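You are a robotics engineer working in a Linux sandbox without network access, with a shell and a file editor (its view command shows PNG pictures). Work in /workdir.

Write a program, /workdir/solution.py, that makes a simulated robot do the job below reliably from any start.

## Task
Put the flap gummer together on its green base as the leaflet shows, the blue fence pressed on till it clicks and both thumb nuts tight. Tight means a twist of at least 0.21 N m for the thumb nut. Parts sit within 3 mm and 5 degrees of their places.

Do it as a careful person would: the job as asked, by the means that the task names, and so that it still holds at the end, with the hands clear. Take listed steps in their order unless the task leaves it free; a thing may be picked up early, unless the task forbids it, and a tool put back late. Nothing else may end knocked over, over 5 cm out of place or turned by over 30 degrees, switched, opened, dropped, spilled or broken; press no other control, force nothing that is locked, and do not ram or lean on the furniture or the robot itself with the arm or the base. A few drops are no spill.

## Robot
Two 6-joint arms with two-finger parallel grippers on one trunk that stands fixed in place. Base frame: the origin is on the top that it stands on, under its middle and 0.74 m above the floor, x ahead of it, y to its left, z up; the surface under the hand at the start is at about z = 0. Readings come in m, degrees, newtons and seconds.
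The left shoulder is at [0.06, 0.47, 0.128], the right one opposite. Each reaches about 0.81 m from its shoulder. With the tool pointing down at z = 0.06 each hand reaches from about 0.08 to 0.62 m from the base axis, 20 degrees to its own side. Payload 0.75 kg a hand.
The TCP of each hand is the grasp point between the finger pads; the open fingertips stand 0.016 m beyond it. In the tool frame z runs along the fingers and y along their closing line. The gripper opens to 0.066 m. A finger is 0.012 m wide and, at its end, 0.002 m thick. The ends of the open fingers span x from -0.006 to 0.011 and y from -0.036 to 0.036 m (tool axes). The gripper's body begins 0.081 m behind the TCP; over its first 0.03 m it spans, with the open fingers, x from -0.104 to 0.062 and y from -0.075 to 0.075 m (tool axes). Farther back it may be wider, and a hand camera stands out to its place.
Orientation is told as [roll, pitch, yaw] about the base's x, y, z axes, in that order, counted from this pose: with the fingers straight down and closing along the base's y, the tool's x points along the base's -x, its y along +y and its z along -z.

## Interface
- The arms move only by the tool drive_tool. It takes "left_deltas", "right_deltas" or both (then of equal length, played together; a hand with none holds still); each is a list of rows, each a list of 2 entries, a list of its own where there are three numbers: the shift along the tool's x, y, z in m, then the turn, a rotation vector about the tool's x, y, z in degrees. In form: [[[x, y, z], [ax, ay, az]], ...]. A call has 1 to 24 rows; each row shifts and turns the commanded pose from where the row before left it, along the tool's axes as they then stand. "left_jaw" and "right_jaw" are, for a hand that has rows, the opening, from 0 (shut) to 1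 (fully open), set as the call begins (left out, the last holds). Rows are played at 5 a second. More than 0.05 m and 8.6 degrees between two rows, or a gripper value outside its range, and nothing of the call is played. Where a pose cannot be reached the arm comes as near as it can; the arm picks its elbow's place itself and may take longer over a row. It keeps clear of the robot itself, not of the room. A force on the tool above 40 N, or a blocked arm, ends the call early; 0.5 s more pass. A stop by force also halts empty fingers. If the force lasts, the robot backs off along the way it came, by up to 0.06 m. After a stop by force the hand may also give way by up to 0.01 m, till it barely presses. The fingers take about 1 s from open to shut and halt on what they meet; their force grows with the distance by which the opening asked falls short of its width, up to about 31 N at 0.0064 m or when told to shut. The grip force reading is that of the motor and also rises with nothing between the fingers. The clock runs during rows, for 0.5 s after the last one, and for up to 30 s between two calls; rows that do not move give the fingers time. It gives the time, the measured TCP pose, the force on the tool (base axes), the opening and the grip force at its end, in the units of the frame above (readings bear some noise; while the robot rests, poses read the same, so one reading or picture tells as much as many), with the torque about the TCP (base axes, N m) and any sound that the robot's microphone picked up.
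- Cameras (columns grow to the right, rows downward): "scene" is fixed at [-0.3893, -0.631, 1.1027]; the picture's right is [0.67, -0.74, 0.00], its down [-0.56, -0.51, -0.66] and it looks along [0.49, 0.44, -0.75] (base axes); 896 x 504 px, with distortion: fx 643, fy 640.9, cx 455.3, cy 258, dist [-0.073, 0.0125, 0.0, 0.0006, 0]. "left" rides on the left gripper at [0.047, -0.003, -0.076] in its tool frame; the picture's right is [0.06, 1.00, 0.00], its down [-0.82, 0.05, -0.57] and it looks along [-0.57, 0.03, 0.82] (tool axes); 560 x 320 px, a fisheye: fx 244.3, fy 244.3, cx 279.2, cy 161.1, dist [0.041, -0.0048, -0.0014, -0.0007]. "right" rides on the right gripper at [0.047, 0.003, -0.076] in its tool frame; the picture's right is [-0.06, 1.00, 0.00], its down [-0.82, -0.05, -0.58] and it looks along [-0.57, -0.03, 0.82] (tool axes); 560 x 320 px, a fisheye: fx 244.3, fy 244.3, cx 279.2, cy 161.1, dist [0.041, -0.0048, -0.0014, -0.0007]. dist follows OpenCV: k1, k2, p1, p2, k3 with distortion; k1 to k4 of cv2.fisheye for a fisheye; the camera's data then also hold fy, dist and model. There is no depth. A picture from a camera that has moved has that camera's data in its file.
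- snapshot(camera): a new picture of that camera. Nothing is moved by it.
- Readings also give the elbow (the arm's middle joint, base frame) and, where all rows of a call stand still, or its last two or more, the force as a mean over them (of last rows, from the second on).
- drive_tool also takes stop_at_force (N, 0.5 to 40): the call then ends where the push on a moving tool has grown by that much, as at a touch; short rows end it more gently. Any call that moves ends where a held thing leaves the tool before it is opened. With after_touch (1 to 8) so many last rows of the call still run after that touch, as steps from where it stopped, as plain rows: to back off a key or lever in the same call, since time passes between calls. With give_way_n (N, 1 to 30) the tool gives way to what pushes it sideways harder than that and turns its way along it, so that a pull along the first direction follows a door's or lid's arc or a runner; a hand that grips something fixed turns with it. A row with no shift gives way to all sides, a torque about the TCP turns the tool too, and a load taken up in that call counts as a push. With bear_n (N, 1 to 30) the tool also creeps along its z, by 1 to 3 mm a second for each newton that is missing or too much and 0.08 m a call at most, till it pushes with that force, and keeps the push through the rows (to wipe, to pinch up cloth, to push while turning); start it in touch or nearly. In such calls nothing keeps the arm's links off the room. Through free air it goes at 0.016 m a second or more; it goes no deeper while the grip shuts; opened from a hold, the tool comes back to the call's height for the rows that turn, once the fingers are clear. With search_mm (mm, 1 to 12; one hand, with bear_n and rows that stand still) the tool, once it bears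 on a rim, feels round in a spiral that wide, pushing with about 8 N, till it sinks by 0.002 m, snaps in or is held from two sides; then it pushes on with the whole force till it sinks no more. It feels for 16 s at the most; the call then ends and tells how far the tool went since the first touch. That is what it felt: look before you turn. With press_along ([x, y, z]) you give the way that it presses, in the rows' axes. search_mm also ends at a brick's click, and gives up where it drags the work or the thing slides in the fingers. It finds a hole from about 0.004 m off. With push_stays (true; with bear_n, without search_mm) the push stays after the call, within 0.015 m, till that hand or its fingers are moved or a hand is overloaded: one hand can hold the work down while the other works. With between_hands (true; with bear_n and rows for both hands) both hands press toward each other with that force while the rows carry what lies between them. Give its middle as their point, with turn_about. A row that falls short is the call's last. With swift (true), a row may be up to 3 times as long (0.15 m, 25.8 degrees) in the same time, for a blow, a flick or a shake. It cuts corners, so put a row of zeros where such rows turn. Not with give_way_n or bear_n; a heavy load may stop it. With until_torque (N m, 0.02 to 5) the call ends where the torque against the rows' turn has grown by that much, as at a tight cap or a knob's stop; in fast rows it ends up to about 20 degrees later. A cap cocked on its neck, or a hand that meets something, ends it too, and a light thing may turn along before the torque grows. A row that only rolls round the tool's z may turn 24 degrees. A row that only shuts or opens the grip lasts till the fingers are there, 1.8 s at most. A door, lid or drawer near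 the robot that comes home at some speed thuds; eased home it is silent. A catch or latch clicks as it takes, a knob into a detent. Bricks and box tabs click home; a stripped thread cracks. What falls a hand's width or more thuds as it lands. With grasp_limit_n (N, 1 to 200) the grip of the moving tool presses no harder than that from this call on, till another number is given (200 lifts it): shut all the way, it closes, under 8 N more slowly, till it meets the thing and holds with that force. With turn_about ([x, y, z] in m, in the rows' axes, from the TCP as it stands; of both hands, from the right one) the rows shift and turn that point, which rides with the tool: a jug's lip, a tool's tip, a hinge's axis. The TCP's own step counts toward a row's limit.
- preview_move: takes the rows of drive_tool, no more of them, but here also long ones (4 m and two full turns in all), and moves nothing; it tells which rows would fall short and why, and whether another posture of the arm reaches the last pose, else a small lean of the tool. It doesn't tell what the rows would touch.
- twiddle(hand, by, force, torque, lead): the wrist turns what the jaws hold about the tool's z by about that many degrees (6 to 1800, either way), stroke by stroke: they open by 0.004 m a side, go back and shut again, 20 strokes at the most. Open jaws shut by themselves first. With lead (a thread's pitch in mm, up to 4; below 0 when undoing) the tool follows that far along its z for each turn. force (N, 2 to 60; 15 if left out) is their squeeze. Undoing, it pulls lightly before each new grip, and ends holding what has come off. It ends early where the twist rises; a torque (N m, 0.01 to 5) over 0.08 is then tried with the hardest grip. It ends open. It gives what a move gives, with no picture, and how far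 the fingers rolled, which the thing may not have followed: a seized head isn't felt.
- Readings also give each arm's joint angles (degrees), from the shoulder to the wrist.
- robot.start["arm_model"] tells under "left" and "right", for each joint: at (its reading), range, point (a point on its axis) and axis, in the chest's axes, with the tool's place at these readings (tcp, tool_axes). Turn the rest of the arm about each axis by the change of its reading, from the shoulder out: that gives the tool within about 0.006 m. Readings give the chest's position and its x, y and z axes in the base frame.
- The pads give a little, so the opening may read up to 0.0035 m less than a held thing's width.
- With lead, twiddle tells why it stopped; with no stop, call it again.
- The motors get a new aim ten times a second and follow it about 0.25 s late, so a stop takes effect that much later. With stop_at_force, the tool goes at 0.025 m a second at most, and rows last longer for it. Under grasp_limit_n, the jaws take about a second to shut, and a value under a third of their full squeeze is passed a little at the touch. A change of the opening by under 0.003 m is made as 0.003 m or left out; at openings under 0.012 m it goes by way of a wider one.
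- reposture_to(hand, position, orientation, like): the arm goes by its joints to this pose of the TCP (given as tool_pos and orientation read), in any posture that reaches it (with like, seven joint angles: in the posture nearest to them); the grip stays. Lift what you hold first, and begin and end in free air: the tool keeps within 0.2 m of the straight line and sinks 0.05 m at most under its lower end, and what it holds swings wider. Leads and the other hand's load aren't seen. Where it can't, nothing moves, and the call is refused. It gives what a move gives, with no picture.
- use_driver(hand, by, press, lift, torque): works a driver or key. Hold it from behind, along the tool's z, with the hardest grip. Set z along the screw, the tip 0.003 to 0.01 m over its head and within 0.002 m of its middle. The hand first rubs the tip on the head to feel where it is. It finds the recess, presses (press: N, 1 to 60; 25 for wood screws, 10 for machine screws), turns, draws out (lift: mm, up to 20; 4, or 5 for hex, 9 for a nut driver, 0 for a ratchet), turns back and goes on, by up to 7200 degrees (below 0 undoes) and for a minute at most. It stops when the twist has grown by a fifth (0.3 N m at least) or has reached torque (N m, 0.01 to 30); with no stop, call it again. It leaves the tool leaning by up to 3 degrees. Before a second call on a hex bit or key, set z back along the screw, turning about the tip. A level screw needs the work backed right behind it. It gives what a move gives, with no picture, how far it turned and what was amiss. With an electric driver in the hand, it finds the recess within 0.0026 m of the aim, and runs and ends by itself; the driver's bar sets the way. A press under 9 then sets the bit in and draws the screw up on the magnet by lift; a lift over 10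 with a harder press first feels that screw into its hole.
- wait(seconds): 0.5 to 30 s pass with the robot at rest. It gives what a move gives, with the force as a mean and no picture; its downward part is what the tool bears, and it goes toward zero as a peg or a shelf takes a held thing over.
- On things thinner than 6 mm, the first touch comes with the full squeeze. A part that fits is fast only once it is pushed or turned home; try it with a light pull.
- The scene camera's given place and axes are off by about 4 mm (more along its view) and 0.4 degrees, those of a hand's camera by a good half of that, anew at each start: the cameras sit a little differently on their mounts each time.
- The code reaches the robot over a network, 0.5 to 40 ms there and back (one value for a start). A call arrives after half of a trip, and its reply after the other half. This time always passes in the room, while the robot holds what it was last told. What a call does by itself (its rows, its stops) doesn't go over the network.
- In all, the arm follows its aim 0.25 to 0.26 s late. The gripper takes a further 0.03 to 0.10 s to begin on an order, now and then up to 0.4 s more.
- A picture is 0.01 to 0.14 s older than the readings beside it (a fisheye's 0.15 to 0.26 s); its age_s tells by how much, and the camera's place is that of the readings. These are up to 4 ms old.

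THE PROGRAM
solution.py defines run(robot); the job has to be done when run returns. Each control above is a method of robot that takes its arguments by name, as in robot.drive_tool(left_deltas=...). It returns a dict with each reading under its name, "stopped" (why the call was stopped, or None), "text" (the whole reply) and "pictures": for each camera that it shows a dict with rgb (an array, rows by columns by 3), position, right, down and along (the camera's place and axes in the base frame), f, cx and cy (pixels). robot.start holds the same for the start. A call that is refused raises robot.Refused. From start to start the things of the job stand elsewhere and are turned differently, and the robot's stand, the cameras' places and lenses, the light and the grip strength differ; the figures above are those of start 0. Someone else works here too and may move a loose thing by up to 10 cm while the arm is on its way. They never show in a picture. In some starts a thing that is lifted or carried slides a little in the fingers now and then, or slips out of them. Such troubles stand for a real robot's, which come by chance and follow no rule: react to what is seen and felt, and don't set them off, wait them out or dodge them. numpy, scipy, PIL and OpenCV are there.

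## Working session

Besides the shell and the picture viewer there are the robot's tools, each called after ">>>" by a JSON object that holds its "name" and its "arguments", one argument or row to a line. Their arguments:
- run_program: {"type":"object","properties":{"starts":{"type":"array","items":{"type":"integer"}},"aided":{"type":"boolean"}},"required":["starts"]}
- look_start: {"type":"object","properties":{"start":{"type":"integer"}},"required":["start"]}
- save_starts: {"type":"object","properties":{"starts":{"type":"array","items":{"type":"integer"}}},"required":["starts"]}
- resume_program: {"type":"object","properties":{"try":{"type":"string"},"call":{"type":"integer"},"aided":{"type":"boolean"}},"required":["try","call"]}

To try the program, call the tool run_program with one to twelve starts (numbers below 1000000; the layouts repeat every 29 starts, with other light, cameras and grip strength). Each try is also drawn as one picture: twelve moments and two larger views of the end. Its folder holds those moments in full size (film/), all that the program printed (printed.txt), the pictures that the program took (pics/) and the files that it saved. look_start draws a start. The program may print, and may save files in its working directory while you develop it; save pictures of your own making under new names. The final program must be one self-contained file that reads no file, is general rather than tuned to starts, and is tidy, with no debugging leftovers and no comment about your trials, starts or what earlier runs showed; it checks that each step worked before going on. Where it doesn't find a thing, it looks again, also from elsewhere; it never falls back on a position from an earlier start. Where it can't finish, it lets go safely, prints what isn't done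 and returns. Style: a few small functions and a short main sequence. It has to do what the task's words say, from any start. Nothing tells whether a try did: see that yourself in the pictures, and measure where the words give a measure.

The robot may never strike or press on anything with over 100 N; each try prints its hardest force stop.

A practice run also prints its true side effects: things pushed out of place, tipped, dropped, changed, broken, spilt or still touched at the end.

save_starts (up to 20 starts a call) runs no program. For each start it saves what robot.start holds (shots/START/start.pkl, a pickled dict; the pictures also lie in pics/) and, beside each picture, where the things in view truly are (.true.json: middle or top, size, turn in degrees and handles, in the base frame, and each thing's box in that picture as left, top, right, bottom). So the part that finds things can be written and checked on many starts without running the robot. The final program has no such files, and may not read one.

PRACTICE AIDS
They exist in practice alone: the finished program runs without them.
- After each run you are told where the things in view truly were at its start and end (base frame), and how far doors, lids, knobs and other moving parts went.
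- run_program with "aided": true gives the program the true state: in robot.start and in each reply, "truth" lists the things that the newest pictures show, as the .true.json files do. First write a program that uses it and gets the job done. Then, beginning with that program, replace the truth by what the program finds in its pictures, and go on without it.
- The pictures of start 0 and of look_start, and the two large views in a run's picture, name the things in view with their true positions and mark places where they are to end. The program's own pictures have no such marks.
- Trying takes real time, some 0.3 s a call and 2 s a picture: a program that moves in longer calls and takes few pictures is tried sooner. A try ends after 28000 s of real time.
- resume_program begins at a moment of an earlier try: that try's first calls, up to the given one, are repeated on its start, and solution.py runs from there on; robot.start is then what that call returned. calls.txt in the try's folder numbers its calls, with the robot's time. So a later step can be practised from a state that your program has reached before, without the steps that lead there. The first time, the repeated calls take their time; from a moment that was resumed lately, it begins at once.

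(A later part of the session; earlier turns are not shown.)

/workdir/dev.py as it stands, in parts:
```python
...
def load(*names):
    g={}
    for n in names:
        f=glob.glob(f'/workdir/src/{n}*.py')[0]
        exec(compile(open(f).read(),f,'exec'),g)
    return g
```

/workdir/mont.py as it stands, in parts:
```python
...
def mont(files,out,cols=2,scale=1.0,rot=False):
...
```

```bash
cd /workdir && cat dev.py cal1.py mont.py lib0.py solution.py
```

```text
"""development helpers"""
import sys,pickle,cv2,numpy as np,glob,json
sys.path.insert(0,'/workdir')
np.set_printoptions(precision=3,suppress=True,linewidth=170)
def load(*names):
    g={}
    for n in names:
        f=glob.glob(f'/workdir/src/{n}*.py')[0]
        exec(compile(open(f).read(),f,'exec'),g)
    return g
from dev import *
globals().update(load('a_','b_','c_'))
from mont import mont
R0=np.diag([-1.,1,-1])
def tool(r,h):
    T=np.eye(4);T[:3,:3]=Rotation.from_euler('xyz',r[h+'_orientation'],degrees=True).as_matrix()@R0;T[:3,3]=r[h+'_tool_pos'];return T
def campose(p):
    u,_,v=np.linalg.svd(np.array([p['right'],p['down'],p['along']]).T); T=np.eye(4); T[:3,:3]=u@v; T[:3,3]=p['position']; return T
def fingers(w,xa=8.26,xb=-1.59,ty=.8,zt=16,xc=20.7,yc=4.4,yd=26.9,xe=-19,ye=3.9,bx=18.2,bz=-51.2,br=9.75,b0=6.1,b1=24.2,root=True):
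    S=[]
    for s in(1,-1):
        y=lambda v:s*(w*500+v)
        S.append(([(xa,y(0),zt),(xa,y(ty),zt),(xb,y(ty),zt),(xb,y(0),zt)],[(xc,y(yc),-45),(xc,y(yd),-45),(xe,y(yd),-45),(xe,y(ye),-45)],'finger'))
        lo,hi,_=drum(y(b0),y(b1),br,'finger'); S.append((lo+[bx,0,bz],hi+[bx,0,bz],'finger'))
        if root: S.append(box(xe-2,22,y(ye+1),y(b1),-80,-45,'finger'))
    return Shape(*S,faceted=False)
def mkview(l,hide=True):
    h=l['h']; return View(l['pic'],campose(l['pic']),[(fingers(l['r'][h+'_width']),tool(l['r'],h))] if hide else [])
def draw(v,items,k=3,crop=None,around=()):
    im=cv2.resize((200*v.image[...,::-1].clip(0,1.35)**.7).astype(np.uint8),None,fx=k,fy=k,interpolation=cv2.INTER_CUBIC)
    uv=Edges(v,items,around,gap=2,most=3000).pixels
    for p in (uv+.5)*k-.5: cv2.circle(im,tuple((p*16).round().astype(int)),12 if k>1.5 else 6,(0,0,255),-1,cv2.LINE_AA,4)
    if crop is not None and len(uv):
        lo=(np.maximum(uv.min(0)-crop,0)*k).astype(int); hi=((uv.max(0)+crop)*k).astype(int); im=im[lo[1]:hi[1],lo[0]:hi[0]]
    return cv2.rotate(im,cv2.ROTATE_180) if v.fisheye else im
def calib(make,g,fixed,views,Ts,Ls=(4,3,3,2.5,2,2,2,2),free_from=1,ps=.003,rs=.03,args=None):
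    """geometry + poses; moves edge points by nearest edge"""
    keys=[k for k in g if k not in fixed]; g=dict(g); Ts=list(Ts); args=args or [()]*len(views)
    for it,L in enumerate(Ls):
        rowsJ=[];rowsr=[]; ks=keys if it>=free_from else []; M=len(ks)+6*len(views); cache={}
        for ci,(v,T) in enumerate(zip(views,Ts)):
            if args[ci] not in cache: cache[args[ci]]=(make(*args[ci],**g),[make(*args[ci],**{**g,k:g[k]+.02}) for k in ks])
            sh,shs=cache[args[ci]]
            E=Edges(v,[(sh,T)]); r,hh=E.match(v,L); X=apply(inv(T),E.points)
            A=sh.ends[:,0];D=sh.ends[:,1]-A; f=(((X[:,None]-A)*D).sum(2)/((D*D).sum(1)+1e-18)).clip(0,1); e=norm(A+f[...,None]*D-X[:,None],axis=2).argmin(1); f=f[np.arange(len(e)),e][:,None]
            J=np.zeros((len(e),M))
            for a,s2 in enumerate(shs): J[:,a]=((v.project(apply(T,s2.ends[e,0]*(1-f)+s2.ends[e,1]*f))-E.pixels)*E.across).sum(1)/.02
            J[:,len(ks)+6*ci:len(ks)+6*ci+6]=np.einsum('pk,pkm->pm',E.across,E.motion(v,T))
            rowsJ.append(J);rowsr.append(np.c_[r,np.clip((hh-.025)/.2,0,1)])
        J=np.vstack(rowsJ);r,w=np.vstack(rowsr).T; x=np.zeros(M)
        P=np.diag(np.r_[[1/.7**2]*len(ks),np.tile(np.r_[[1/ps**2]*3,[1/rs**2]*3],len(views))])
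        for _ in range(8):
            ww=w/(1+((r-J@x)/(L/4))**2); x=np.linalg.solve(J.T@(J*ww[:,None])+P,J.T@(ww*r))
        for a,k in enumerate(ks): g[k]+=x[a]
        Ts=[T@step(x[len(ks)+6*i:len(ks)+6*i+6]) for i,T in enumerate(Ts)]
    print({k:round(float(v),2) for k,v in g.items()},'med',np.median(abs(r[w>0.3])).round(2))
    return g,Ts
def base(hx=87.4,hy=99.2,h=12,px=60,py=40,sr=8,sf=52,pr=4,ph=9,pt=2,pc=1.3,lx=19,ly=72,lr=4,lz=127,sz=100,tx=12,ty=122,th=8,ry=51.3,rx=27.5,rh=4.5,ra=22,rb=40,rc=11.5,rw=3):
    S=[box(-hx,hx,-hy,hy,0,h,'green')]
    for s in(1,-1):
        S+=[box(-tx,tx,s*(hy-1),s*ty,0,th,'green')]
        for x in(px,-px):
            S+=[rod(x,s*py,h,sf,sr,'green'),rod(x,s*py,sf,sf+ph-pt,pr,'steel'),rod(x,s*py,sf+ph-pt,sf+ph,pr,'steel',pr-pc)]
        S+=[rod(lx,s*ly,h,lz,lr,'steel'),rod(-lx,s*ly,h,sz-2.5,lr,'steel'),rod(-lx,s*ly,sz-2.5,sz,lr,'steel',lr-1.5)]
        S+=[box(-rc,rc,s*ry,s*(ry+rw),h,h+rh,'green')]+[box(t*rx,t*(rx+rw),s*ra,s*rb,h,h+rh,'green') for t in(1,-1)]
    return Shape(*S)
def defaults(f):
    import inspect
    return {k:p.default for k,p in inspect.signature(f).parameters.items() if p.default is not p.empty}
def mount(l0):
    v=mkview(l0,False); T=tool(l0['r'],l0['h']); f=fit_pose(v,[(fingers(l0['r'][l0['h']+'_width']),T)],[.003]*3+[.002]*3)
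    return inv(f.pose)@v.pose
def mkview2(l,M):
    h=l['h']; T=tool(l['r'],h); return View(l['pic'],T@M,[(fingers(l['r'][h+'_width']),T)])
JI=[0,1,3,4,5,6]
def screws(model,q):
    T=np.eye(4);out=[]
    for j in JI:
        a=np.array(model['axis'][j]);p=np.array(model['point'][j])+[0,0,.128]
        out.append((T[:3,:3]@a,apply(T,p)))
        T=T@pose(p)@pose(turn=a*np.radians(q[j]-model['at'][j]))@pose(-p)
    E=np.eye(4);E[:3,:3]=np.array(model['tool_axes']).T;E[:3,3]=np.array(model['tcp'])+[0,0,.128]
    return out,T@E
def block(hl=28,hw=9,h=36.5,nw=4.5,nd=9,hx=19,hr=4.6):
    return Shape(box(-hl,hl,-hw,hw,0,h-nd,'white'),box(-hl,-nw,-hw,hw,h-nd,h,'white'),box(nw,hl,-hw,hw,h-nd,h,'white'),hole(hx,0,h,hr),hole(-hx,0,h,hr))
def plate(col):
    def f(hl,hw,h,hx,hr,hy=0): return Shape(box(-hl,hl,-hw,hw,0,h,col),hole(hx,hy,h,hr),hole(-hx,hy,h,hr))
    return f
def feed(hl=70,hw=24,h=10,hx=40,hr=4.6,hy=0,px=60,py=13,pr=3,ph=10):
    return Shape(box(-hl,hl,-hw,hw,0,h,'brown'),hole(hx,hy,h,hr),hole(-hx,hy,h,hr),*[rod(px,s*py,h,h+ph,pr,'steel') for s in(1,-1)])
def pan(hl=50,hw=26,h=22,t=2.5,fl=2):
    return Shape(box(-hl,hl,-hw,hw,0,fl,'yellow'),*[box(-hl,hl,s*hw,s*(hw-t),fl,h,'yellow') for s in(1,-1)],*[box(s*hl,s*(hl-t),t-hw,hw-t,fl,h,'yellow') for s in(1,-1)])
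def xdrum(a,b,r,c):
    lo,hi,_=drum(a,b,r,c); return lo[:,[1,0,2]],hi[:,[1,0,2]],c
def rubber(r=18,hb=40,ar=4,hl=83,c0=58,c1=62,cr=6.5):
    return Shape(xdrum(-hb,hb,r,'red'),*[xdrum(s*hb,s*hl,ar,'steel') for s in(1,-1)],*[xdrum(s*c0,s*c1,cr,'steel') for s in(1,-1)])
def gum(r=18,hb=40,ar=4,hl=83,c0=58,c1=62,cr=6.5,k0=86,k1=100,kr=21):
    return Shape(xdrum(-hb,hb,r,'brass'),xdrum(hb,k0,ar,'steel'),xdrum(-hb,-hl,ar,'steel'),*[xdrum(s*c0,s*c1,cr,'steel') for s in(1,-1)],xdrum(k0,k1,kr,'black'))
def nut(r=15,h=15,hr=4,r0=15,h0=2):
    return Shape(rod(0,0,0,h,r,'brass'),hole(0,0,h,hr))
import sys,cv2,numpy as np
def mont(files,out,cols=2,scale=1.0,rot=False):
    ims=[cv2.imread(f) if isinstance(f,str) else f for f in files]
    if rot: ims=[cv2.rotate(i,cv2.ROTATE_180) for i in ims]
    ims=[cv2.resize(i,None,fx=scale,fy=scale,interpolation=cv2.INTER_CUBIC) for i in ims]
    for i,f in zip(ims,files):
        if isinstance(f,str): cv2.putText(i,f.split('/')[-1][:-4],(4,14),0,.45,(0,0,255),1)
    H=max(i.shape[0] for i in ims);W=max(i.shape[1] for i in ims)
    ims=[np.pad(i,((0,H-i.shape[0]),(0,W-i.shape[1]),(0,0))) for i in ims]
    while len(ims)%cols: ims.append(np.zeros_like(ims[0]))
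    cv2.imwrite(out,np.vstack([np.hstack(ims[i:i+cols]) for i in range(0,len(ims),cols)]))
if __name__=='__main__':
    mont(sys.argv[5:],sys.argv[1],int(sys.argv[2]),float(sys.argv[3]),sys.argv[4]=='r')
import numpy as np, cv2, pickle, time
from scipy.spatial.transform import Rotation as Rot
R0 = np.diag([-1., 1., -1.])
def rmat(rpy): return Rot.from_euler('xyz', rpy, degrees=True).as_matrix() @ R0
def rpy(R): return Rot.from_matrix(R @ R0.T).as_euler('xyz', degrees=True)
LOG=[]
class Arm:
    def __init__(s, robot, h):
        s.robot, s.h = robot, h
        s.r = robot.start
    @property
    def p(s): return np.array(s.r[s.h + '_tool_pos'], float)
    @property
    def R(s): return rmat(s.r[s.h + '_orientation'])
    def rows(s, p, R, step=0.04, ang=8):
        p0, Ra = s.p, s.R
        rv = Rot.from_matrix(Ra.T @ R).as_rotvec()
        n = int(max(1, np.ceil(np.linalg.norm(p - p0) / step), np.ceil(np.degrees(np.linalg.norm(rv)) / ang)))
        out = []
        for i in range(n):
            Ri = Ra @ Rot.from_rotvec(rv * i / n).as_matrix()
            out.append([(Ri.T @ (p - p0) / n).tolist(), np.degrees(rv / n).tolist()])
        return out
    def go(s, p, R, jaw=None, step=0.04, hold=0, **kw):
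        p = np.array(p, float)
        rows = s.rows(p, R, step) + [[[0, 0, 0], [0, 0, 0]]] * hold
        for i in range(0, len(rows), 24):
            a = {s.h + '_deltas': rows[i:i + 24]}
            if jaw is not None: a[s.h + '_jaw'] = jaw
            s.r = s.robot.drive_tool(**a, **kw)
        print(s.h, 'cmd', p.round(4), rpy(R).round(1), 'got', s.p, s.r[s.h + '_orientation'], 'F', s.r[s.h + '_contact_force'], s.r['stopped'], 't', s.r['t'])
        return s.r
    def snap(s, tag=''):
        r = s.robot.snapshot(camera=s.h)
        LOG.append(dict(tag=tag, h=s.h, pic=r['pictures'][s.h], r={k:v for k,v in s.r.items() if k not in('pictures',)}, truth=r.get('truth')))
        return r
    def aim(s, target, dist, az, el, tag=''):
        """camera looks at target from dist, az = view heading, el = depression; target put high in picture"""
        R = Rot.from_euler('z', az, degrees=True).as_matrix() @ rmat([0, el - 66, 0])
        d = np.array([np.cos(np.radians(el))*np.cos(np.radians(az)), np.cos(np.radians(el))*np.sin(np.radians(az)), -np.sin(np.radians(el))])
        c = np.array(target) - d*dist
        p = c - R @ np.array([0.047, 0, -0.076])
        s.go(p, R, hold=2)
        return s.snap(tag)
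def save(): pickle.dump(LOG, open('log.pkl','wb'))
import numpy as np, cv2, pickle, time
from scipy.spatial.transform import Rotation as Rot
R0 = np.diag([-1., 1., -1.])
def rmat(rpy): return Rot.from_euler('xyz', rpy, degrees=True).as_matrix() @ R0
def rpy(R): return Rot.from_matrix(R @ R0.T).as_euler('xyz', degrees=True)
LOG=[]
class Arm:
    def __init__(s, robot, h):
        s.robot, s.h = robot, h
        s.r = robot.start
    @property
    def p(s): return np.array(s.r[s.h + '_tool_pos'], float)
    @property
    def R(s): return rmat(s.r[s.h + '_orientation'])
    def rows(s, p, R, step=0.04, ang=8):
        p0, Ra = s.p, s.R
        rv = Rot.from_matrix(Ra.T @ R).as_rotvec()
        n = int(max(1, np.ceil(np.linalg.norm(p - p0) / step), np.ceil(np.degrees(np.linalg.norm(rv)) / ang)))
        out = []
        for i in range(n):
            Ri = Ra @ Rot.from_rotvec(rv * i / n).as_matrix()
            out.append([(Ri.T @ (p - p0) / n).tolist(), np.degrees(rv / n).tolist()])
        return out
    def go(s, p, R, jaw=None, step=0.04, hold=0, **kw):
        p = np.array(p, float)
        rows = s.rows(p, R, step) + [[[0, 0, 0], [0, 0, 0]]] * hold
        for i in range(0, len(rows), 24):
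            a = {s.h + '_deltas': rows[i:i + 24]}
            if jaw is not None: a[s.h + '_jaw'] = jaw
            s.r = s.robot.drive_tool(**a, **kw)
        print(s.h, 'cmd', p.round(4), rpy(R).round(1), 'got', s.p, s.r[s.h + '_orientation'], 'F', s.r[s.h + '_contact_force'], s.r['stopped'], 't', s.r['t'])
        return s.r
    def snap(s, tag=''):
        r = s.robot.snapshot(camera=s.h)
        LOG.append(dict(tag=tag, h=s.h, pic=r['pictures'][s.h], r={k:v for k,v in s.r.items() if k not in('pictures',)}, truth=r.get('truth')))
        return r
    def aim(s, target, dist, az, el, tag=''):
        """camera looks at target from dist, az = view heading, el = depression; target put high in picture"""
        R = Rot.from_euler('z', az, degrees=True).as_matrix() @ rmat([0, el - 66, 0])
        d = np.array([np.cos(np.radians(el))*np.cos(np.radians(az)), np.cos(np.radians(el))*np.sin(np.radians(az)), -np.sin(np.radians(el))])
        c = np.array(target) - d*dist
        p = c - R @ np.array([0.047, 0, -0.076])
        s.go(p, R, hold=2)
        return s.snap(tag)
def save(): pickle.dump(LOG, open('log.pkl','wb'))
def run(robot):
    L = Arm(robot, 'left'); A = Arm(robot, 'right')
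    T={}
    r=robot.snapshot(camera='scene')
    for t in robot.start['truth']+r['truth']: T[t['name']]=t
    print(T)
    A.go([0.25,-0.3,0.25], rmat([0,0,0]))
    A.go([0.2,-0.2,0.12], rmat([0,0,0]))
    for j in [1,.75,.5,.25,0]:
        A.go(A.p,A.R,jaw=j,hold=4); A.snap('jaw')
    A.go([0.3,-0.4,0.25], rmat([0,0,0]),jaw=1)
    L.go([0.36,0.3,0.26], rmat([0,0,0]))
    for x,y,z in [(0.455,0.215,0.165),(0.45,0.15,0.11),(0.47,0.13,0.2),(0.47,0.05,0.2),(0.45,0.03,0.11)]:
        L.go([x,y,z], rmat([0,-35,0]),hold=2); L.snap('leaf')
    L.go([0.36,0.3,0.22], rmat([0,0,0]))
    for n in ['paste pan','feed board','delivery board','tie bar','gumming roller','rubber roller']:
        if n not in T: continue
        t=T[n]; c=np.array(t['centre']); az0=np.degrees(np.arctan2(c[1]-.47,c[0]-.06))
        for d in (0,90):
            az=(t['yaw']+d-az0+90)%180-90+az0
            R=rmat([0,0,az]); L.go([c[0],c[1],0.15],R)
            L.aim(c,0.17,az,70,n)
            if d==90: L.aim(c,0.17,az,45,n)
            L.go([c[0],c[1],0.15],R)
    L.go([0.3,0.3,0.22], rmat([0,0,0]))
    B=np.array([0.30,0.05,0.03])
    for az in [0,-45,-90,-135,40]:
        for off in ([0,0,0],[-0.04,0.04,0.02]):
            R=rmat([0,0,az]); L.go(B+off+[0,0,0.14],R,hold=2); L.snap('base')
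    L.go([0.3,0.1,0.17], rmat([0,0,0]),hold=2); L.snap('step')
    for ax in range(3):
        for sg in [1]*6+[-1]*10+[1]*4:
            d=np.zeros(3); d[ax]=sg*0.0015
            L.r=robot.drive_tool(left_deltas=[[list(L.R.T@d),[0,0,0]]])
            print(ax,sg,L.p,L.r['left_orientation'],L.r['left_contact_force'],L.r['left_joint angles'])
            if ax==1 or ax==0: L.snap('step')
    save()
```

View /workdir/start0/pics/000_scene.png

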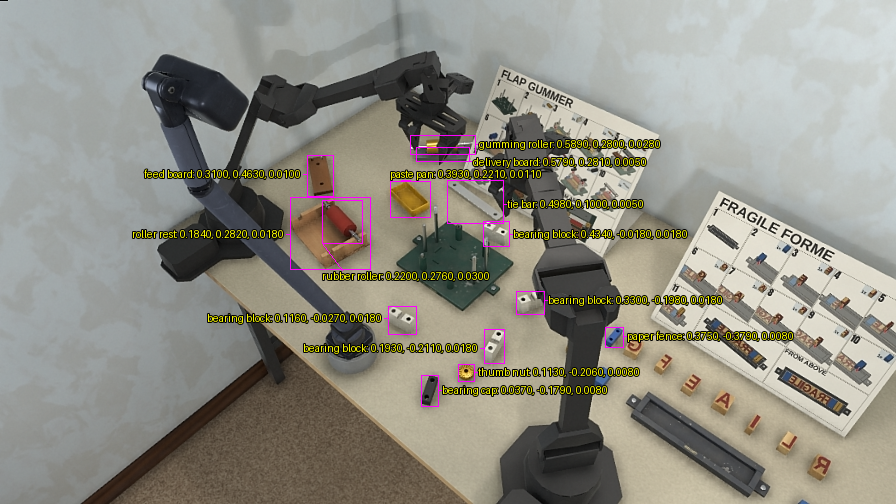

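```bash
cd /workdir && ls runs/006_start27/pics | head -20; python3 - <<'E'
import pickle,cv2
from mont import mont
L=pickle.load(open('runs/006_start27/log.pkl','rb'))
mont([L[i]['pic']['rgb'][...,::-1].copy() for i in (5,6,7,8)],'v/a.png',2,1.6,True)
E
cat shots/0/pics/000_scene.true.json | head -80; python3 -c "
import pickle;s=pickle.load(open('/workdir/shots/0/start.pkl','rb'));print(s.keys());print(s['arm_model']['left'])"
```

```text
000_left.json
000_left.png
000_right.json
000_right.png
000_scene.json
000_scene.png
001_scene.json
001_scene.png
005_right.json
005_right.png
008_right.json
008_right.png
010_right.json
010_right.png
012_right.json
012_right.png
015_right.json
015_right.png
020_left.json
020_left.png
{"time_s": 0.0, "things": [{"name": "paste pan", "centre": [0.393, 0.221, 0.011], "size": [0.1, 0.052, 0.022], "yaw": -101.0, "tilt": 0, "foot_top_z": [0.0, 0.022], "box": [390, 181, 430, 217]}, {"name": "bearing block", "centre": [0.193, -0.211, 0.018], "size": [0.018, 0.056, 0.036], "yaw": -76.0, "tilt": 0, "foot_top_z": [0.0, 0.037], "box": [484, 329, 504, 363]}, {"name": "bearing block", "centre": [0.434, -0.018, 0.018], "size": [0.018, 0.056, 0.036], "yaw": -172.0, "tilt": 0, "foot_top_z": [0.0, 0.037], "box": [483, 221, 509, 246]}, {"name": "bearing block", "centre": [0.116, -0.027, 0.018], "size": [0.018, 0.056, 0.036], "yaw": -172.0, "tilt": 0, "foot_top_z": [0.0, 0.037], "box": [388, 306, 416, 334]}, {"name": "bearing block", "centre": [0.33, -0.198, 0.018], "size": [0.018, 0.056, 0.036], "yaw": 66.0, "tilt": 0, "foot_top_z": [0.0, 0.037], "box": [516, 291, 544, 314]}, {"name": "gumming roller", "centre": [0.589, 0.28, 0.028], "size": [0.183, 0.042, 0.042], "yaw": -42.0, "tilt": 0, "foot_top_z": [0.007, 0.049], "box": [410, 135, 475, 154]}, {"name":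 "rubber roller", "centre": [0.22, 0.276, 0.03], "size": [0.166, 0.036, 0.036], "yaw": -100.0, "tilt": 8, "foot_top_z": [0.01, 0.05], "box": [322, 200, 362, 243]}, {"name": "feed board", "centre": [0.31, 0.463, 0.01], "size": [0.14, 0.048, 0.02], "yaw": -124.0, "tilt": 0, "foot_top_z": [0.0, 0.02], "box": [307, 155, 333, 196]}, {"name": "delivery board", "centre": [0.579, 0.281, 0.005], "size": [0.14, 0.048, 0.01], "yaw": -50.0, "tilt": 0, "foot_top_z": [0.0, 0.01], "box": [416, 147, 469, 161]}, {"name": "bearing cap", "centre": [0.427, -0.218, 0.008], "size": [0.018, 0.056, 0.016], "yaw": 86.0, "tilt": 0, "foot_top_z": [0.0, 0.016]}, {"name": "bearing cap", "centre": [0.037, -0.179, 0.008], "size": [0.018, 0.056, 0.016], "yaw": -64.0, "tilt": 0, "foot_top_z": [0.0, 0.016], "box": [421, 375, 438, 406]}, {"name": "tie bar", "centre": [0.498, 0.1, 0.005], "size": [0.176, 0.024, 0.01], "yaw": -96.0, "tilt": 0, "foot_top_z": [0.0, 0.01], "box": [447, 180, 503, 223]}, {"name": "paper fence", "centre": [0.375, -0.379, 0.008], "size": [0.014, 0.044, 0.016], "yaw": -90.0, "tilt": 0, "foot_top_z": [0.0, 0.016], "box": [605, 327, 623, 347]}, {"name": "thumb nut", "centre": [0.113, -0.206, 0.008], "size": [0.031, 0.031, 0.015], "yaw": 162.0, "tilt": 0, "foot_top_z": [0.0, 0.015], "box": [458, 364, 474, 381]}, {"name": "thumb nut", "centre": [0.294, -0.335, 0.008], "size": [0.031, 0.031, 0.015], "yaw": -180.0, "tilt": 0, "foot_top_z": [0.0, 0.015]}, {"name": "roller rest", "centre": [0.184, 0.282, 0.018], "size": [0.164, 0.12, 0.035], "yaw": -100.0, "tilt": 0, "foot_top_z": [0.0, 0.035], "box": [290, 197, 370, 269]}]}dict_keys(['stopped', 'text', 't', 'left_tool_pos', 'left_orientation', 'left_contact_force', 'left_wrist_torque', 'left_width', 'left_grasp_force', 'left_joint angles',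 'left_elbow', 'right_tool_pos', 'right_orientation', 'right_contact_force', 'right_wrist_torque', 'right_width', 'right_grasp_force', 'right_joint angles', 'right_elbow', 'chest position', 'chest axes', 'pictures', 'arm_model'])
{'at': [53.3, 27.5, 0.0, 43.36, 0.05, 110.51, 52.88], 'range': [[-175.0, 175.0], [-104.0, 70.0], [0.0, 0.0], [2.0, 178.0], [-175.0, 175.0], [-105.0, 126.0], [-175.0, 175.0]], 'point': [[0.06, 0.47, -0.048], [0.06, 0.47, 0.0], [0.06, 0.47, 0.0], [0.1744, 0.3166, 0.2386], [0.2873, 0.1651, 0.3042], [0.3437, 0.0893, 0.337], [0.3422, 0.0913, 0.2323]], 'axis': [[0.0, 0.0, -1.0], [0.8018, 0.5976, 0.0], [0.0, 0.0, 0.0], [0.8018, 0.5976, 0.0], [-0.5646, 0.7575, -0.3278], [0.8019, 0.5974, -0.0008], [0.015, -0.0188, 0.9997]], 'slides': [False, False, False, False, False, False, False], 'tcp': [0.3408, 0.0931, 0.1373], 'tool_axes': [[-0.9999, 0.0067, 0.0143], [0.007, 0.9998, 0.0187], [-0.0142, 0.0188, -0.9997]]}
```

View /workdir/v/a.png

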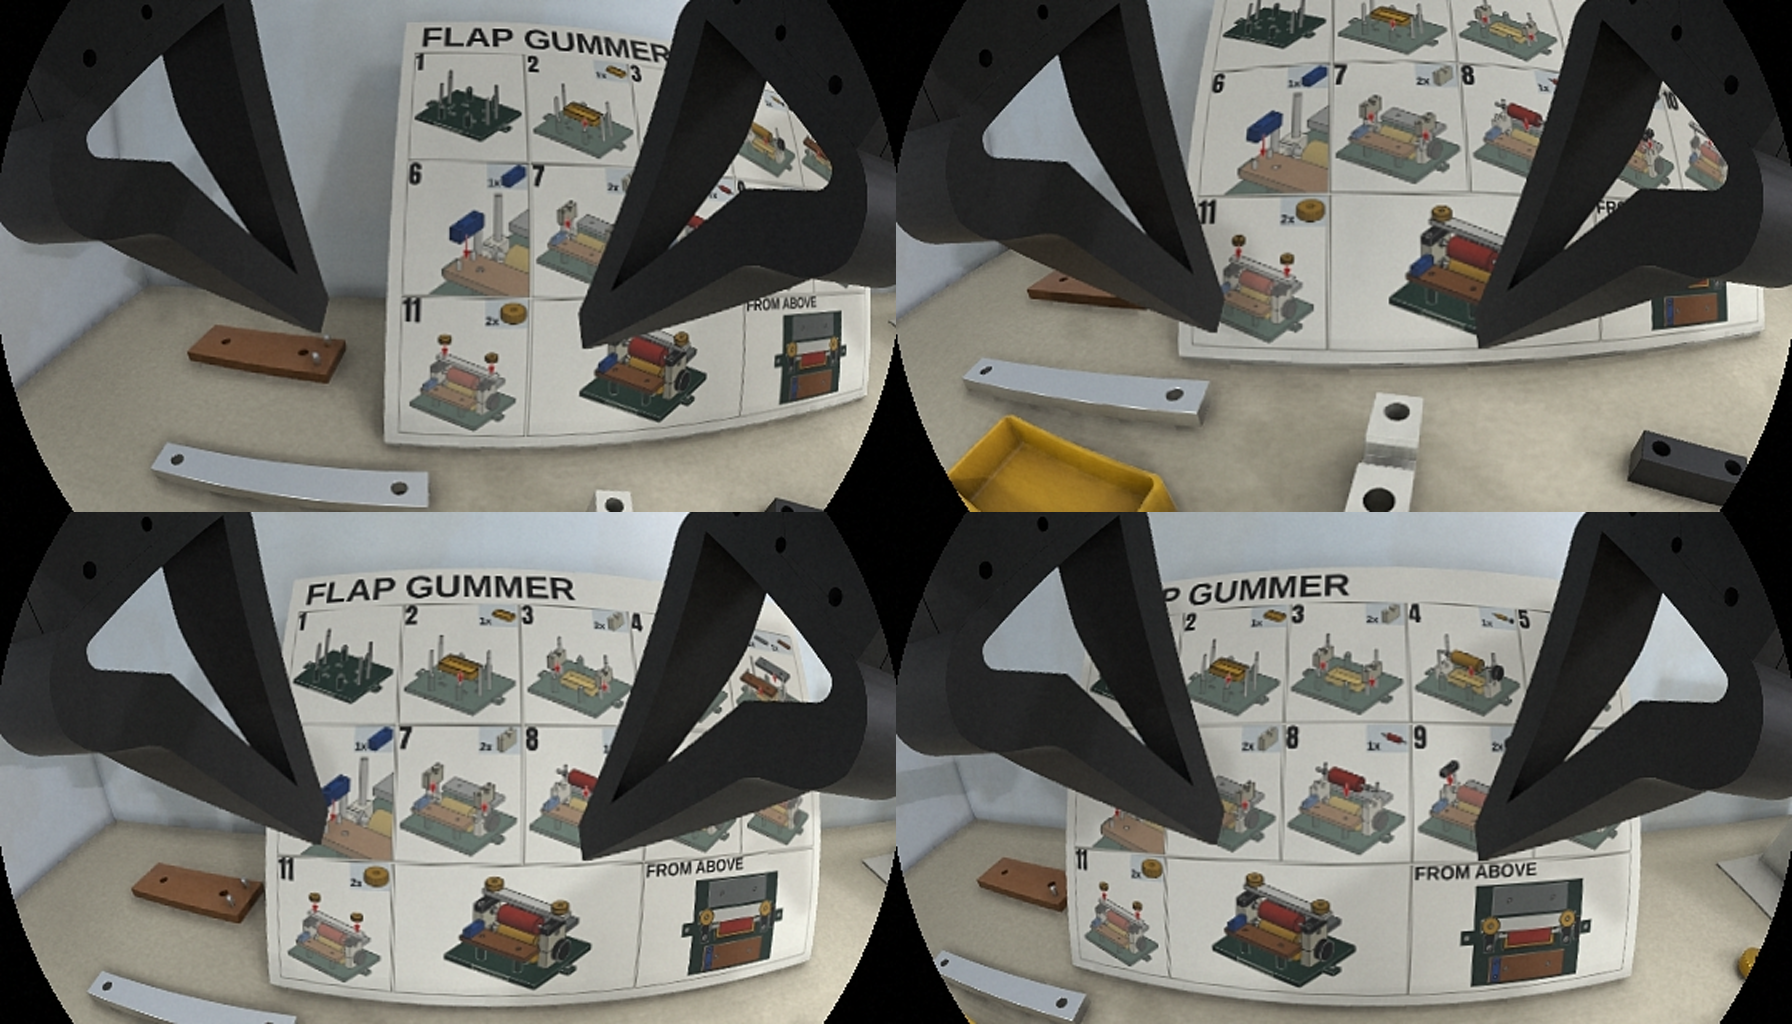

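```bash
cd /workdir && tail -64 runs/006_start27/printed.txt | cut -c1-190; cat runs/006_start27/pics/020_left.json; tail -5 runs/006_start27/calls.txt | cut -c1-300
```

```text
left cmd [0.26 0.09 0.19] [   0.    0. -135.] got [0.2647 0.088  0.1859] [-0.2, 0.1, -135.1] F [3.2, -6.6, 1.1] None t 113.7
left cmd [0.3  0.05 0.17] [ 0.  0. 40.] got [0.296  0.0523 0.1758] [-0.3, 0.1, 39.7] F [-3.2, 5.4, -2.0] None t 119.1
left cmd [0.26 0.09 0.19] [ 0.  0. 40.] got [0.2634 0.0888 0.1853] [0.4, -0.1, 40.2] F [3.7, -5.9, 2.4] None t 120.4
left cmd [0.3  0.1  0.17] [0. 0. 0.] got [0.2962 0.099  0.1784] [-0.9, -0.5, 0.3] F [-0.9, 1.4, 0.3] None t 122.6
0 1 [0.2976 0.1005 0.1774] [-0.9, -0.3, 0.3] [-1.2, 1.2, 0.7] [57.1, 15.5, 0.0, 79.1, 0.3, 84.6, 57.4]
0 1 [0.2992 0.1008 0.176 ] [-0.7, -0.2, 0.3] [-2.3, 3.1, -0.3] [56.9, 15.6, 0.0, 79.1, 0.3, 84.6, 57.2]
0 1 [0.3002 0.1023 0.1746] [-0.4, 0.0, 0.3] [-3.3, 3.7, -1.9] [56.7, 15.8, 0.0, 79.1, 0.3, 84.7, 57.0]
0 1 [0.3013 0.1021 0.1743] [-0.4, 0.0, 0.3] [-3.1, 4.5, -1.0] [56.6, 16.0, 0.0, 79.0, 0.3, 84.7, 56.9]
0 1 [0.3025 0.1018 0.1747] [-0.4, 0.0, 0.3] [-4.8, 4.5, -2.4] [56.5, 16.2, 0.0, 78.6, 0.3, 84.9, 56.7]
0 1 [0.3055 0.1019 0.1753] [-0.4, 0.0, 0.3] [-3.7, 4.9, -1.9] [56.2, 16.5, 0.0, 78.1, 0.3, 85.2, 56.4]
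0 -1 [0.3056 0.1016 0.1754] [-0.4, 0.0, 0.3] [-0.7, 1.1, -1.1] [56.2, 16.5, 0.0, 78.0, 0.3, 85.2, 56.4]
0 -1 [0.306  0.1009 0.1754] [-0.7, -0.1, 0.3] [1.3, -1.9, 2.5] [56.2, 16.5, 0.0, 78.0, 0.3, 84.9, 56.4]
0 -1 [0.3052 0.1016 0.1732] [-0.5, 0.0, 0.3] [3.3, -4.1, 1.6] [56.2, 16.5, 0.0, 78.4, 0.3, 84.7, 56.5]
0 -1 [0.3035 0.1011 0.1725] [-0.4, 0.1, 0.4] [3.2, -3.8, 0.9] [56.5, 16.5, 0.0, 78.6, 0.3, 84.7, 56.8]
0 -1 [0.3027 0.1009 0.172 ] [-0.4, 0.1, 0.4] [3.5, -3.1, 1.5] [56.5, 16.5, 0.0, 78.6, 0.3, 84.6, 56.9]
0 -1 [0.3014 0.1008 0.1702] [-0.2, 0.2, 0.4] [4.4, -5.0, 1.3] [56.7, 16.5, 0.0, 79.0, 0.3, 84.5, 57.0]
0 -1 [0.3    0.1009 0.1692] [-0.1, 0.3, 0.4] [3.6, -4.0, 1.8] [56.8, 16.5, 0.0, 79.2, 0.3, 84.4, 57.1]
0 -1 [0.2984 0.1001 0.1688] [0.0, 0.3, 0.4] [4.3, -6.2, 2.2] [57.1, 16.5, 0.0, 79.3, 0.3, 84.4, 57.4]
0 -1 [0.2968 0.1004 0.1687] [0.0, 0.3, 0.4] [4.5, -5.8, 1.9] [57.2, 16.2, 0.0, 79.8, 0.3, 84.2, 57.5]
0 -1 [0.2958 0.1002 0.1694] [-0.1, 0.3, 0.4] [4.1, -5.7, 1.8] [57.4, 16.1, 0.0, 79.8, 0.3, 84.2, 57.7]
0 1 [0.2953 0.1002 0.1692] [0.0, 0.3, 0.4] [4.7, -5.3, 1.6] [57.4, 16.1, 0.0, 79.9, 0.3, 84.2, 57.7]
0 1 [0.2953 0.1003 0.1692] [0.0, 0.3, 0.4] [1.2, -1.4, -0.5] [57.4, 16.0, 0.0, 79.9, 0.3, 84.2, 57.7]
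0 1 [0.2953 0.1004 0.1693] [0.0, 0.3, 0.4] [-0.4, 0.8, -1.5] [57.4, 16.0, 0.0, 79.9, 0.3, 84.2, 57.7]
0 1 [0.2954 0.1008 0.1694] [0.0, 0.3, 0.3] [-2.6, 2.3, -1.9] [57.3, 16.0, 0.0, 79.9, 0.3, 84.3, 57.5]
1 1 [0.2967 0.1014 0.17  ] [0.0, 0.3, 0.3] [-0.1, 0.0, -0.8] [57.2, 16.0, 0.0, 79.8, 0.3, 84.3, 57.4]
1 1 [0.2971 0.1017 0.1702] [0.0, 0.3, 0.3] [2.5, -4.4, -0.3] [57.1, 16.0, 0.0, 79.8, 0.3, 84.4, 57.3]
1 1 [0.2977 0.103  0.1686] [0.0, 0.3, 0.3] [4.1, -5.8, 1.1] [56.9, 15.9, 0.0, 80.1, 0.3, 84.1, 57.2]
1 1 [0.2982 0.1044 0.1692] [0.0, 0.3, 0.3] [2.4, -6.6, 0.6] [56.8, 15.7, 0.0, 80.3, 0.3, 84.1, 57.0]
1 1 [0.2977 0.1054 0.169 ] [0.0, 0.4, 0.3] [3.3, -6.0, 1.3] [56.8, 15.6, 0.0, 80.6, 0.3, 84.0, 57.0]
1 1 [0.2976 0.1071 0.169 ] [0.0, 0.3, 0.3] [3.5, -5.5, 0.8] [56.6, 15.2, 0.0, 81.1, 0.3, 83.8, 56.9]
1 -1 [0.2975 0.1073 0.169 ] [0.0, 0.4, 0.3] [2.1, -1.7, -0.6] [56.6, 15.2, 0.0, 81.2, 0.3, 83.9, 56.9]
1 -1 [0.2973 0.1076 0.1692] [0.1, 0.4, 0.3] [0.1, 1.0, -2.8] [56.6, 15.2, 0.0, 81.2, 0.3, 84.0, 56.9]
1 -1 [0.2973 0.1077 0.1694] [0.1, 0.4, 0.3] [-1.9, 3.5, -2.7] [56.6, 15.2, 0.0, 81.1, 0.3, 84.1, 56.9]
1 -1 [0.298  0.1065 0.1709] [-0.1, 0.3, 0.3] [-1.9, 4.2, -2.2] [56.6, 15.2, 0.0, 80.8, 0.3, 84.1, 56.9]
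1 -1 [0.2977 0.1063 0.1717] [-0.2, 0.3, 0.4] [-2.3, 3.7, -1.1] [56.7, 15.2, 0.0, 80.6, 0.3, 84.2, 57.0]
1 -1 [0.2987 0.1047 0.1734] [-0.4, 0.1, 0.4] [-3.3, 5.4, -1.8] [56.7, 15.3, 0.0, 80.1, 0.3, 84.3, 57.0]
1 -1 [0.299  0.1025 0.1739] [-0.5, 0.1, 0.4] [-3.1, 5.4, -2.5] [56.8, 15.7, 0.0, 79.5, 0.3, 84.5, 57.1]
1 -1 [0.2991 0.102  0.1744] [-0.5, 0.1, 0.4] [-3.0, 5.0, -1.9] [56.8, 15.8, 0.0, 79.3, 0.3, 84.6, 57.2]
1 -1 [0.2991 0.1001 0.174 ] [-0.4, 0.1, 0.4] [-2.3, 4.8, -2.2] [57.0, 16.1, 0.0, 78.9, 0.3, 84.7, 57.3]
1 -1 [0.2985 0.0989 0.1739] [-0.4, 0.1, 0.4] [-3.3, 5.4, -1.5] [57.1, 16.3, 0.0, 78.6, 0.3, 84.8, 57.4]
1 1 [0.2987 0.0985 0.1738] [-0.5, 0.0, 0.4] [-0.4, 0.5, 0.2] [57.1, 16.3, 0.0, 78.6, 0.3, 84.7, 57.4]
1 1 [0.2989 0.098  0.1738] [-0.6, 0.0, 0.4] [1.4, -1.5, 1.0] [57.1, 16.3, 0.0, 78.6, 0.3, 84.7, 57.4]
1 1 [0.2989 0.098  0.1734] [-0.6, 0.0, 0.4] [2.3, -3.1, 2.0] [57.1, 16.3, 0.0, 78.7, 0.3, 84.6, 57.4]
1 1 [0.2983 0.099  0.1719] [-0.3, 0.1, 0.4] [1.7, -5.5, 0.6] [57.2, 16.3, 0.0, 79.0, 0.3, 84.5, 57.4]
2 1 [0.2982 0.0993 0.1719] [-0.3, 0.2, 0.4] [1.3, -3.7, 0.4] [57.1, 16.3, 0.0, 79.0, 0.3, 84.6, 57.4]
2 1 [0.2972 0.1007 0.172 ] [0.1, 0.4, 0.4] [0.2, 0.5, -1.9] [57.1, 16.3, 0.0, 79.0, 0.3, 85.0, 57.4]
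2 1 [0.2969 0.1012 0.1721] [0.2, 0.5, 0.4] [1.0, 0.0, -2.1] [57.1, 16.3, 0.0, 79.0, 0.3, 85.2, 57.4]
2 1 [0.2967 0.1015 0.1727] [0.3, 0.6, 0.4] [-1.1, 1.3, -3.1] [57.1, 16.3, 0.0, 78.8, 0.3, 85.5, 57.4]
2 1 [0.2965 0.1019 0.1738] [0.4, 0.6, 0.4] [-1.6, 0.5, -2.3] [57.1, 16.3, 0.0, 78.7, 0.3, 85.8, 57.4]
2 1 [0.2964 0.102  0.1743] [0.4, 0.6, 0.4] [-1.2, 0.7, -1.9] [57.1, 16.2, 0.0, 78.6, 0.3, 85.9, 57.4]
2 -1 [0.297  0.1013 0.1752] [0.3, 0.5, 0.4] [-1.7, 0.7, -2.6] [57.1, 16.2, 0.0, 78.4, 0.3, 85.9, 57.4]
2 -1 [0.2973 0.1008 0.1755] [0.1, 0.4, 0.4] [-0.2, -0.8, -0.2] [57.1, 16.2, 0.0, 78.4, 0.3, 85.7, 57.4]
2 -1 [0.2976 0.1005 0.1756] [0.0, 0.4, 0.3] [1.0, -1.0, -1.1] [57.1, 16.2, 0.0, 78.4, 0.3, 85.6, 57.3]
2 -1 [0.2983 0.0993 0.1753] [-0.3, 0.2, 0.3] [1.6, -4.2, 0.6] [57.1, 16.2, 0.0, 78.4, 0.3, 85.2, 57.3]
2 -1 [0.2986 0.0989 0.1752] [-0.4, 0.1, 0.3] [1.3, -3.3, 2.3] [57.1, 16.2, 0.0, 78.4, 0.3, 85.0, 57.3]
2 -1 [0.2985 0.099  0.1743] [-0.5, 0.1, 0.3] [1.8, -4.2, 1.3] [57.1, 16.2, 0.0, 78.7, 0.3, 84.8, 57.3]
2 -1 [0.2984 0.0992 0.1724] [-0.4, 0.1, 0.3] [2.9, -4.0, 1.6] [57.1, 16.2, 0.0, 79.0, 0.3, 84.5, 57.3]
2 -1 [0.2985 0.0994 0.1707] [-0.4, 0.1, 0.3] [3.5, -5.2, 1.7] [57.1, 16.2, 0.0, 79.3, 0.3, 84.2, 57.3]
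2 -1 [0.2986 0.0995 0.1694] [-0.5, 0.1, 0.3] [2.5, -3.9, 2.1] [57.1, 16.2, 0.0, 79.6, 0.4, 83.9, 57.3]
2 -1 [0.299  0.099  0.1689] [-0.6, 0.0, 0.3] [1.6, -2.5, 1.4] [57.1, 16.2, 0.0, 79.7, 0.4, 83.6, 57.3]
2 1 [0.2989 0.0992 0.1689] [-0.6, 0.0, 0.3] [0.9, -2.2, 1.5] [57.1, 16.2, 0.0, 79.7, 0.4, 83.6, 57.3]
2 1 [0.2983 0.0999 0.1691] [-0.4, 0.1, 0.3] [0.2, -0.4, -0.2] [57.1, 16.2, 0.0, 79.7, 0.4, 83.8, 57.3]
2 1 [0.2978 0.1006 0.169 ] [-0.2, 0.2, 0.3] [-0.1, -0.6, -0.7] [57.1, 16.2, 0.0, 79.7, 0.4, 84.1, 57.3]
2 1 [0.2973 0.1011 0.1692] [0.0, 0.4, 0.3] [-1.9, 1.4, -1.9] [57.1, 16.2, 0.0, 79.7, 0.4, 84.3, 57.3]
{"position": [0.3714, 0.2155, 0.204], "right": [-0.0449, 0.9979, -0.047], "down": [0.3326, 0.0593, 0.9413], "along": [0.9421, 0.0266, -0.3345], "f": 244.3, "cx": 279.2, "cy": 161.1, "fy": 244.3, "dist": [0.041, -0.0048, -0.0014, -0.0007], "model": "fisheye", "age_s": 0.181}205 165.2 s drive_tool
206 166.0 s drive_tool
207 166.7 s drive_tool
208 167.4 s drive_tool
209 168.2 s drive_tool
```

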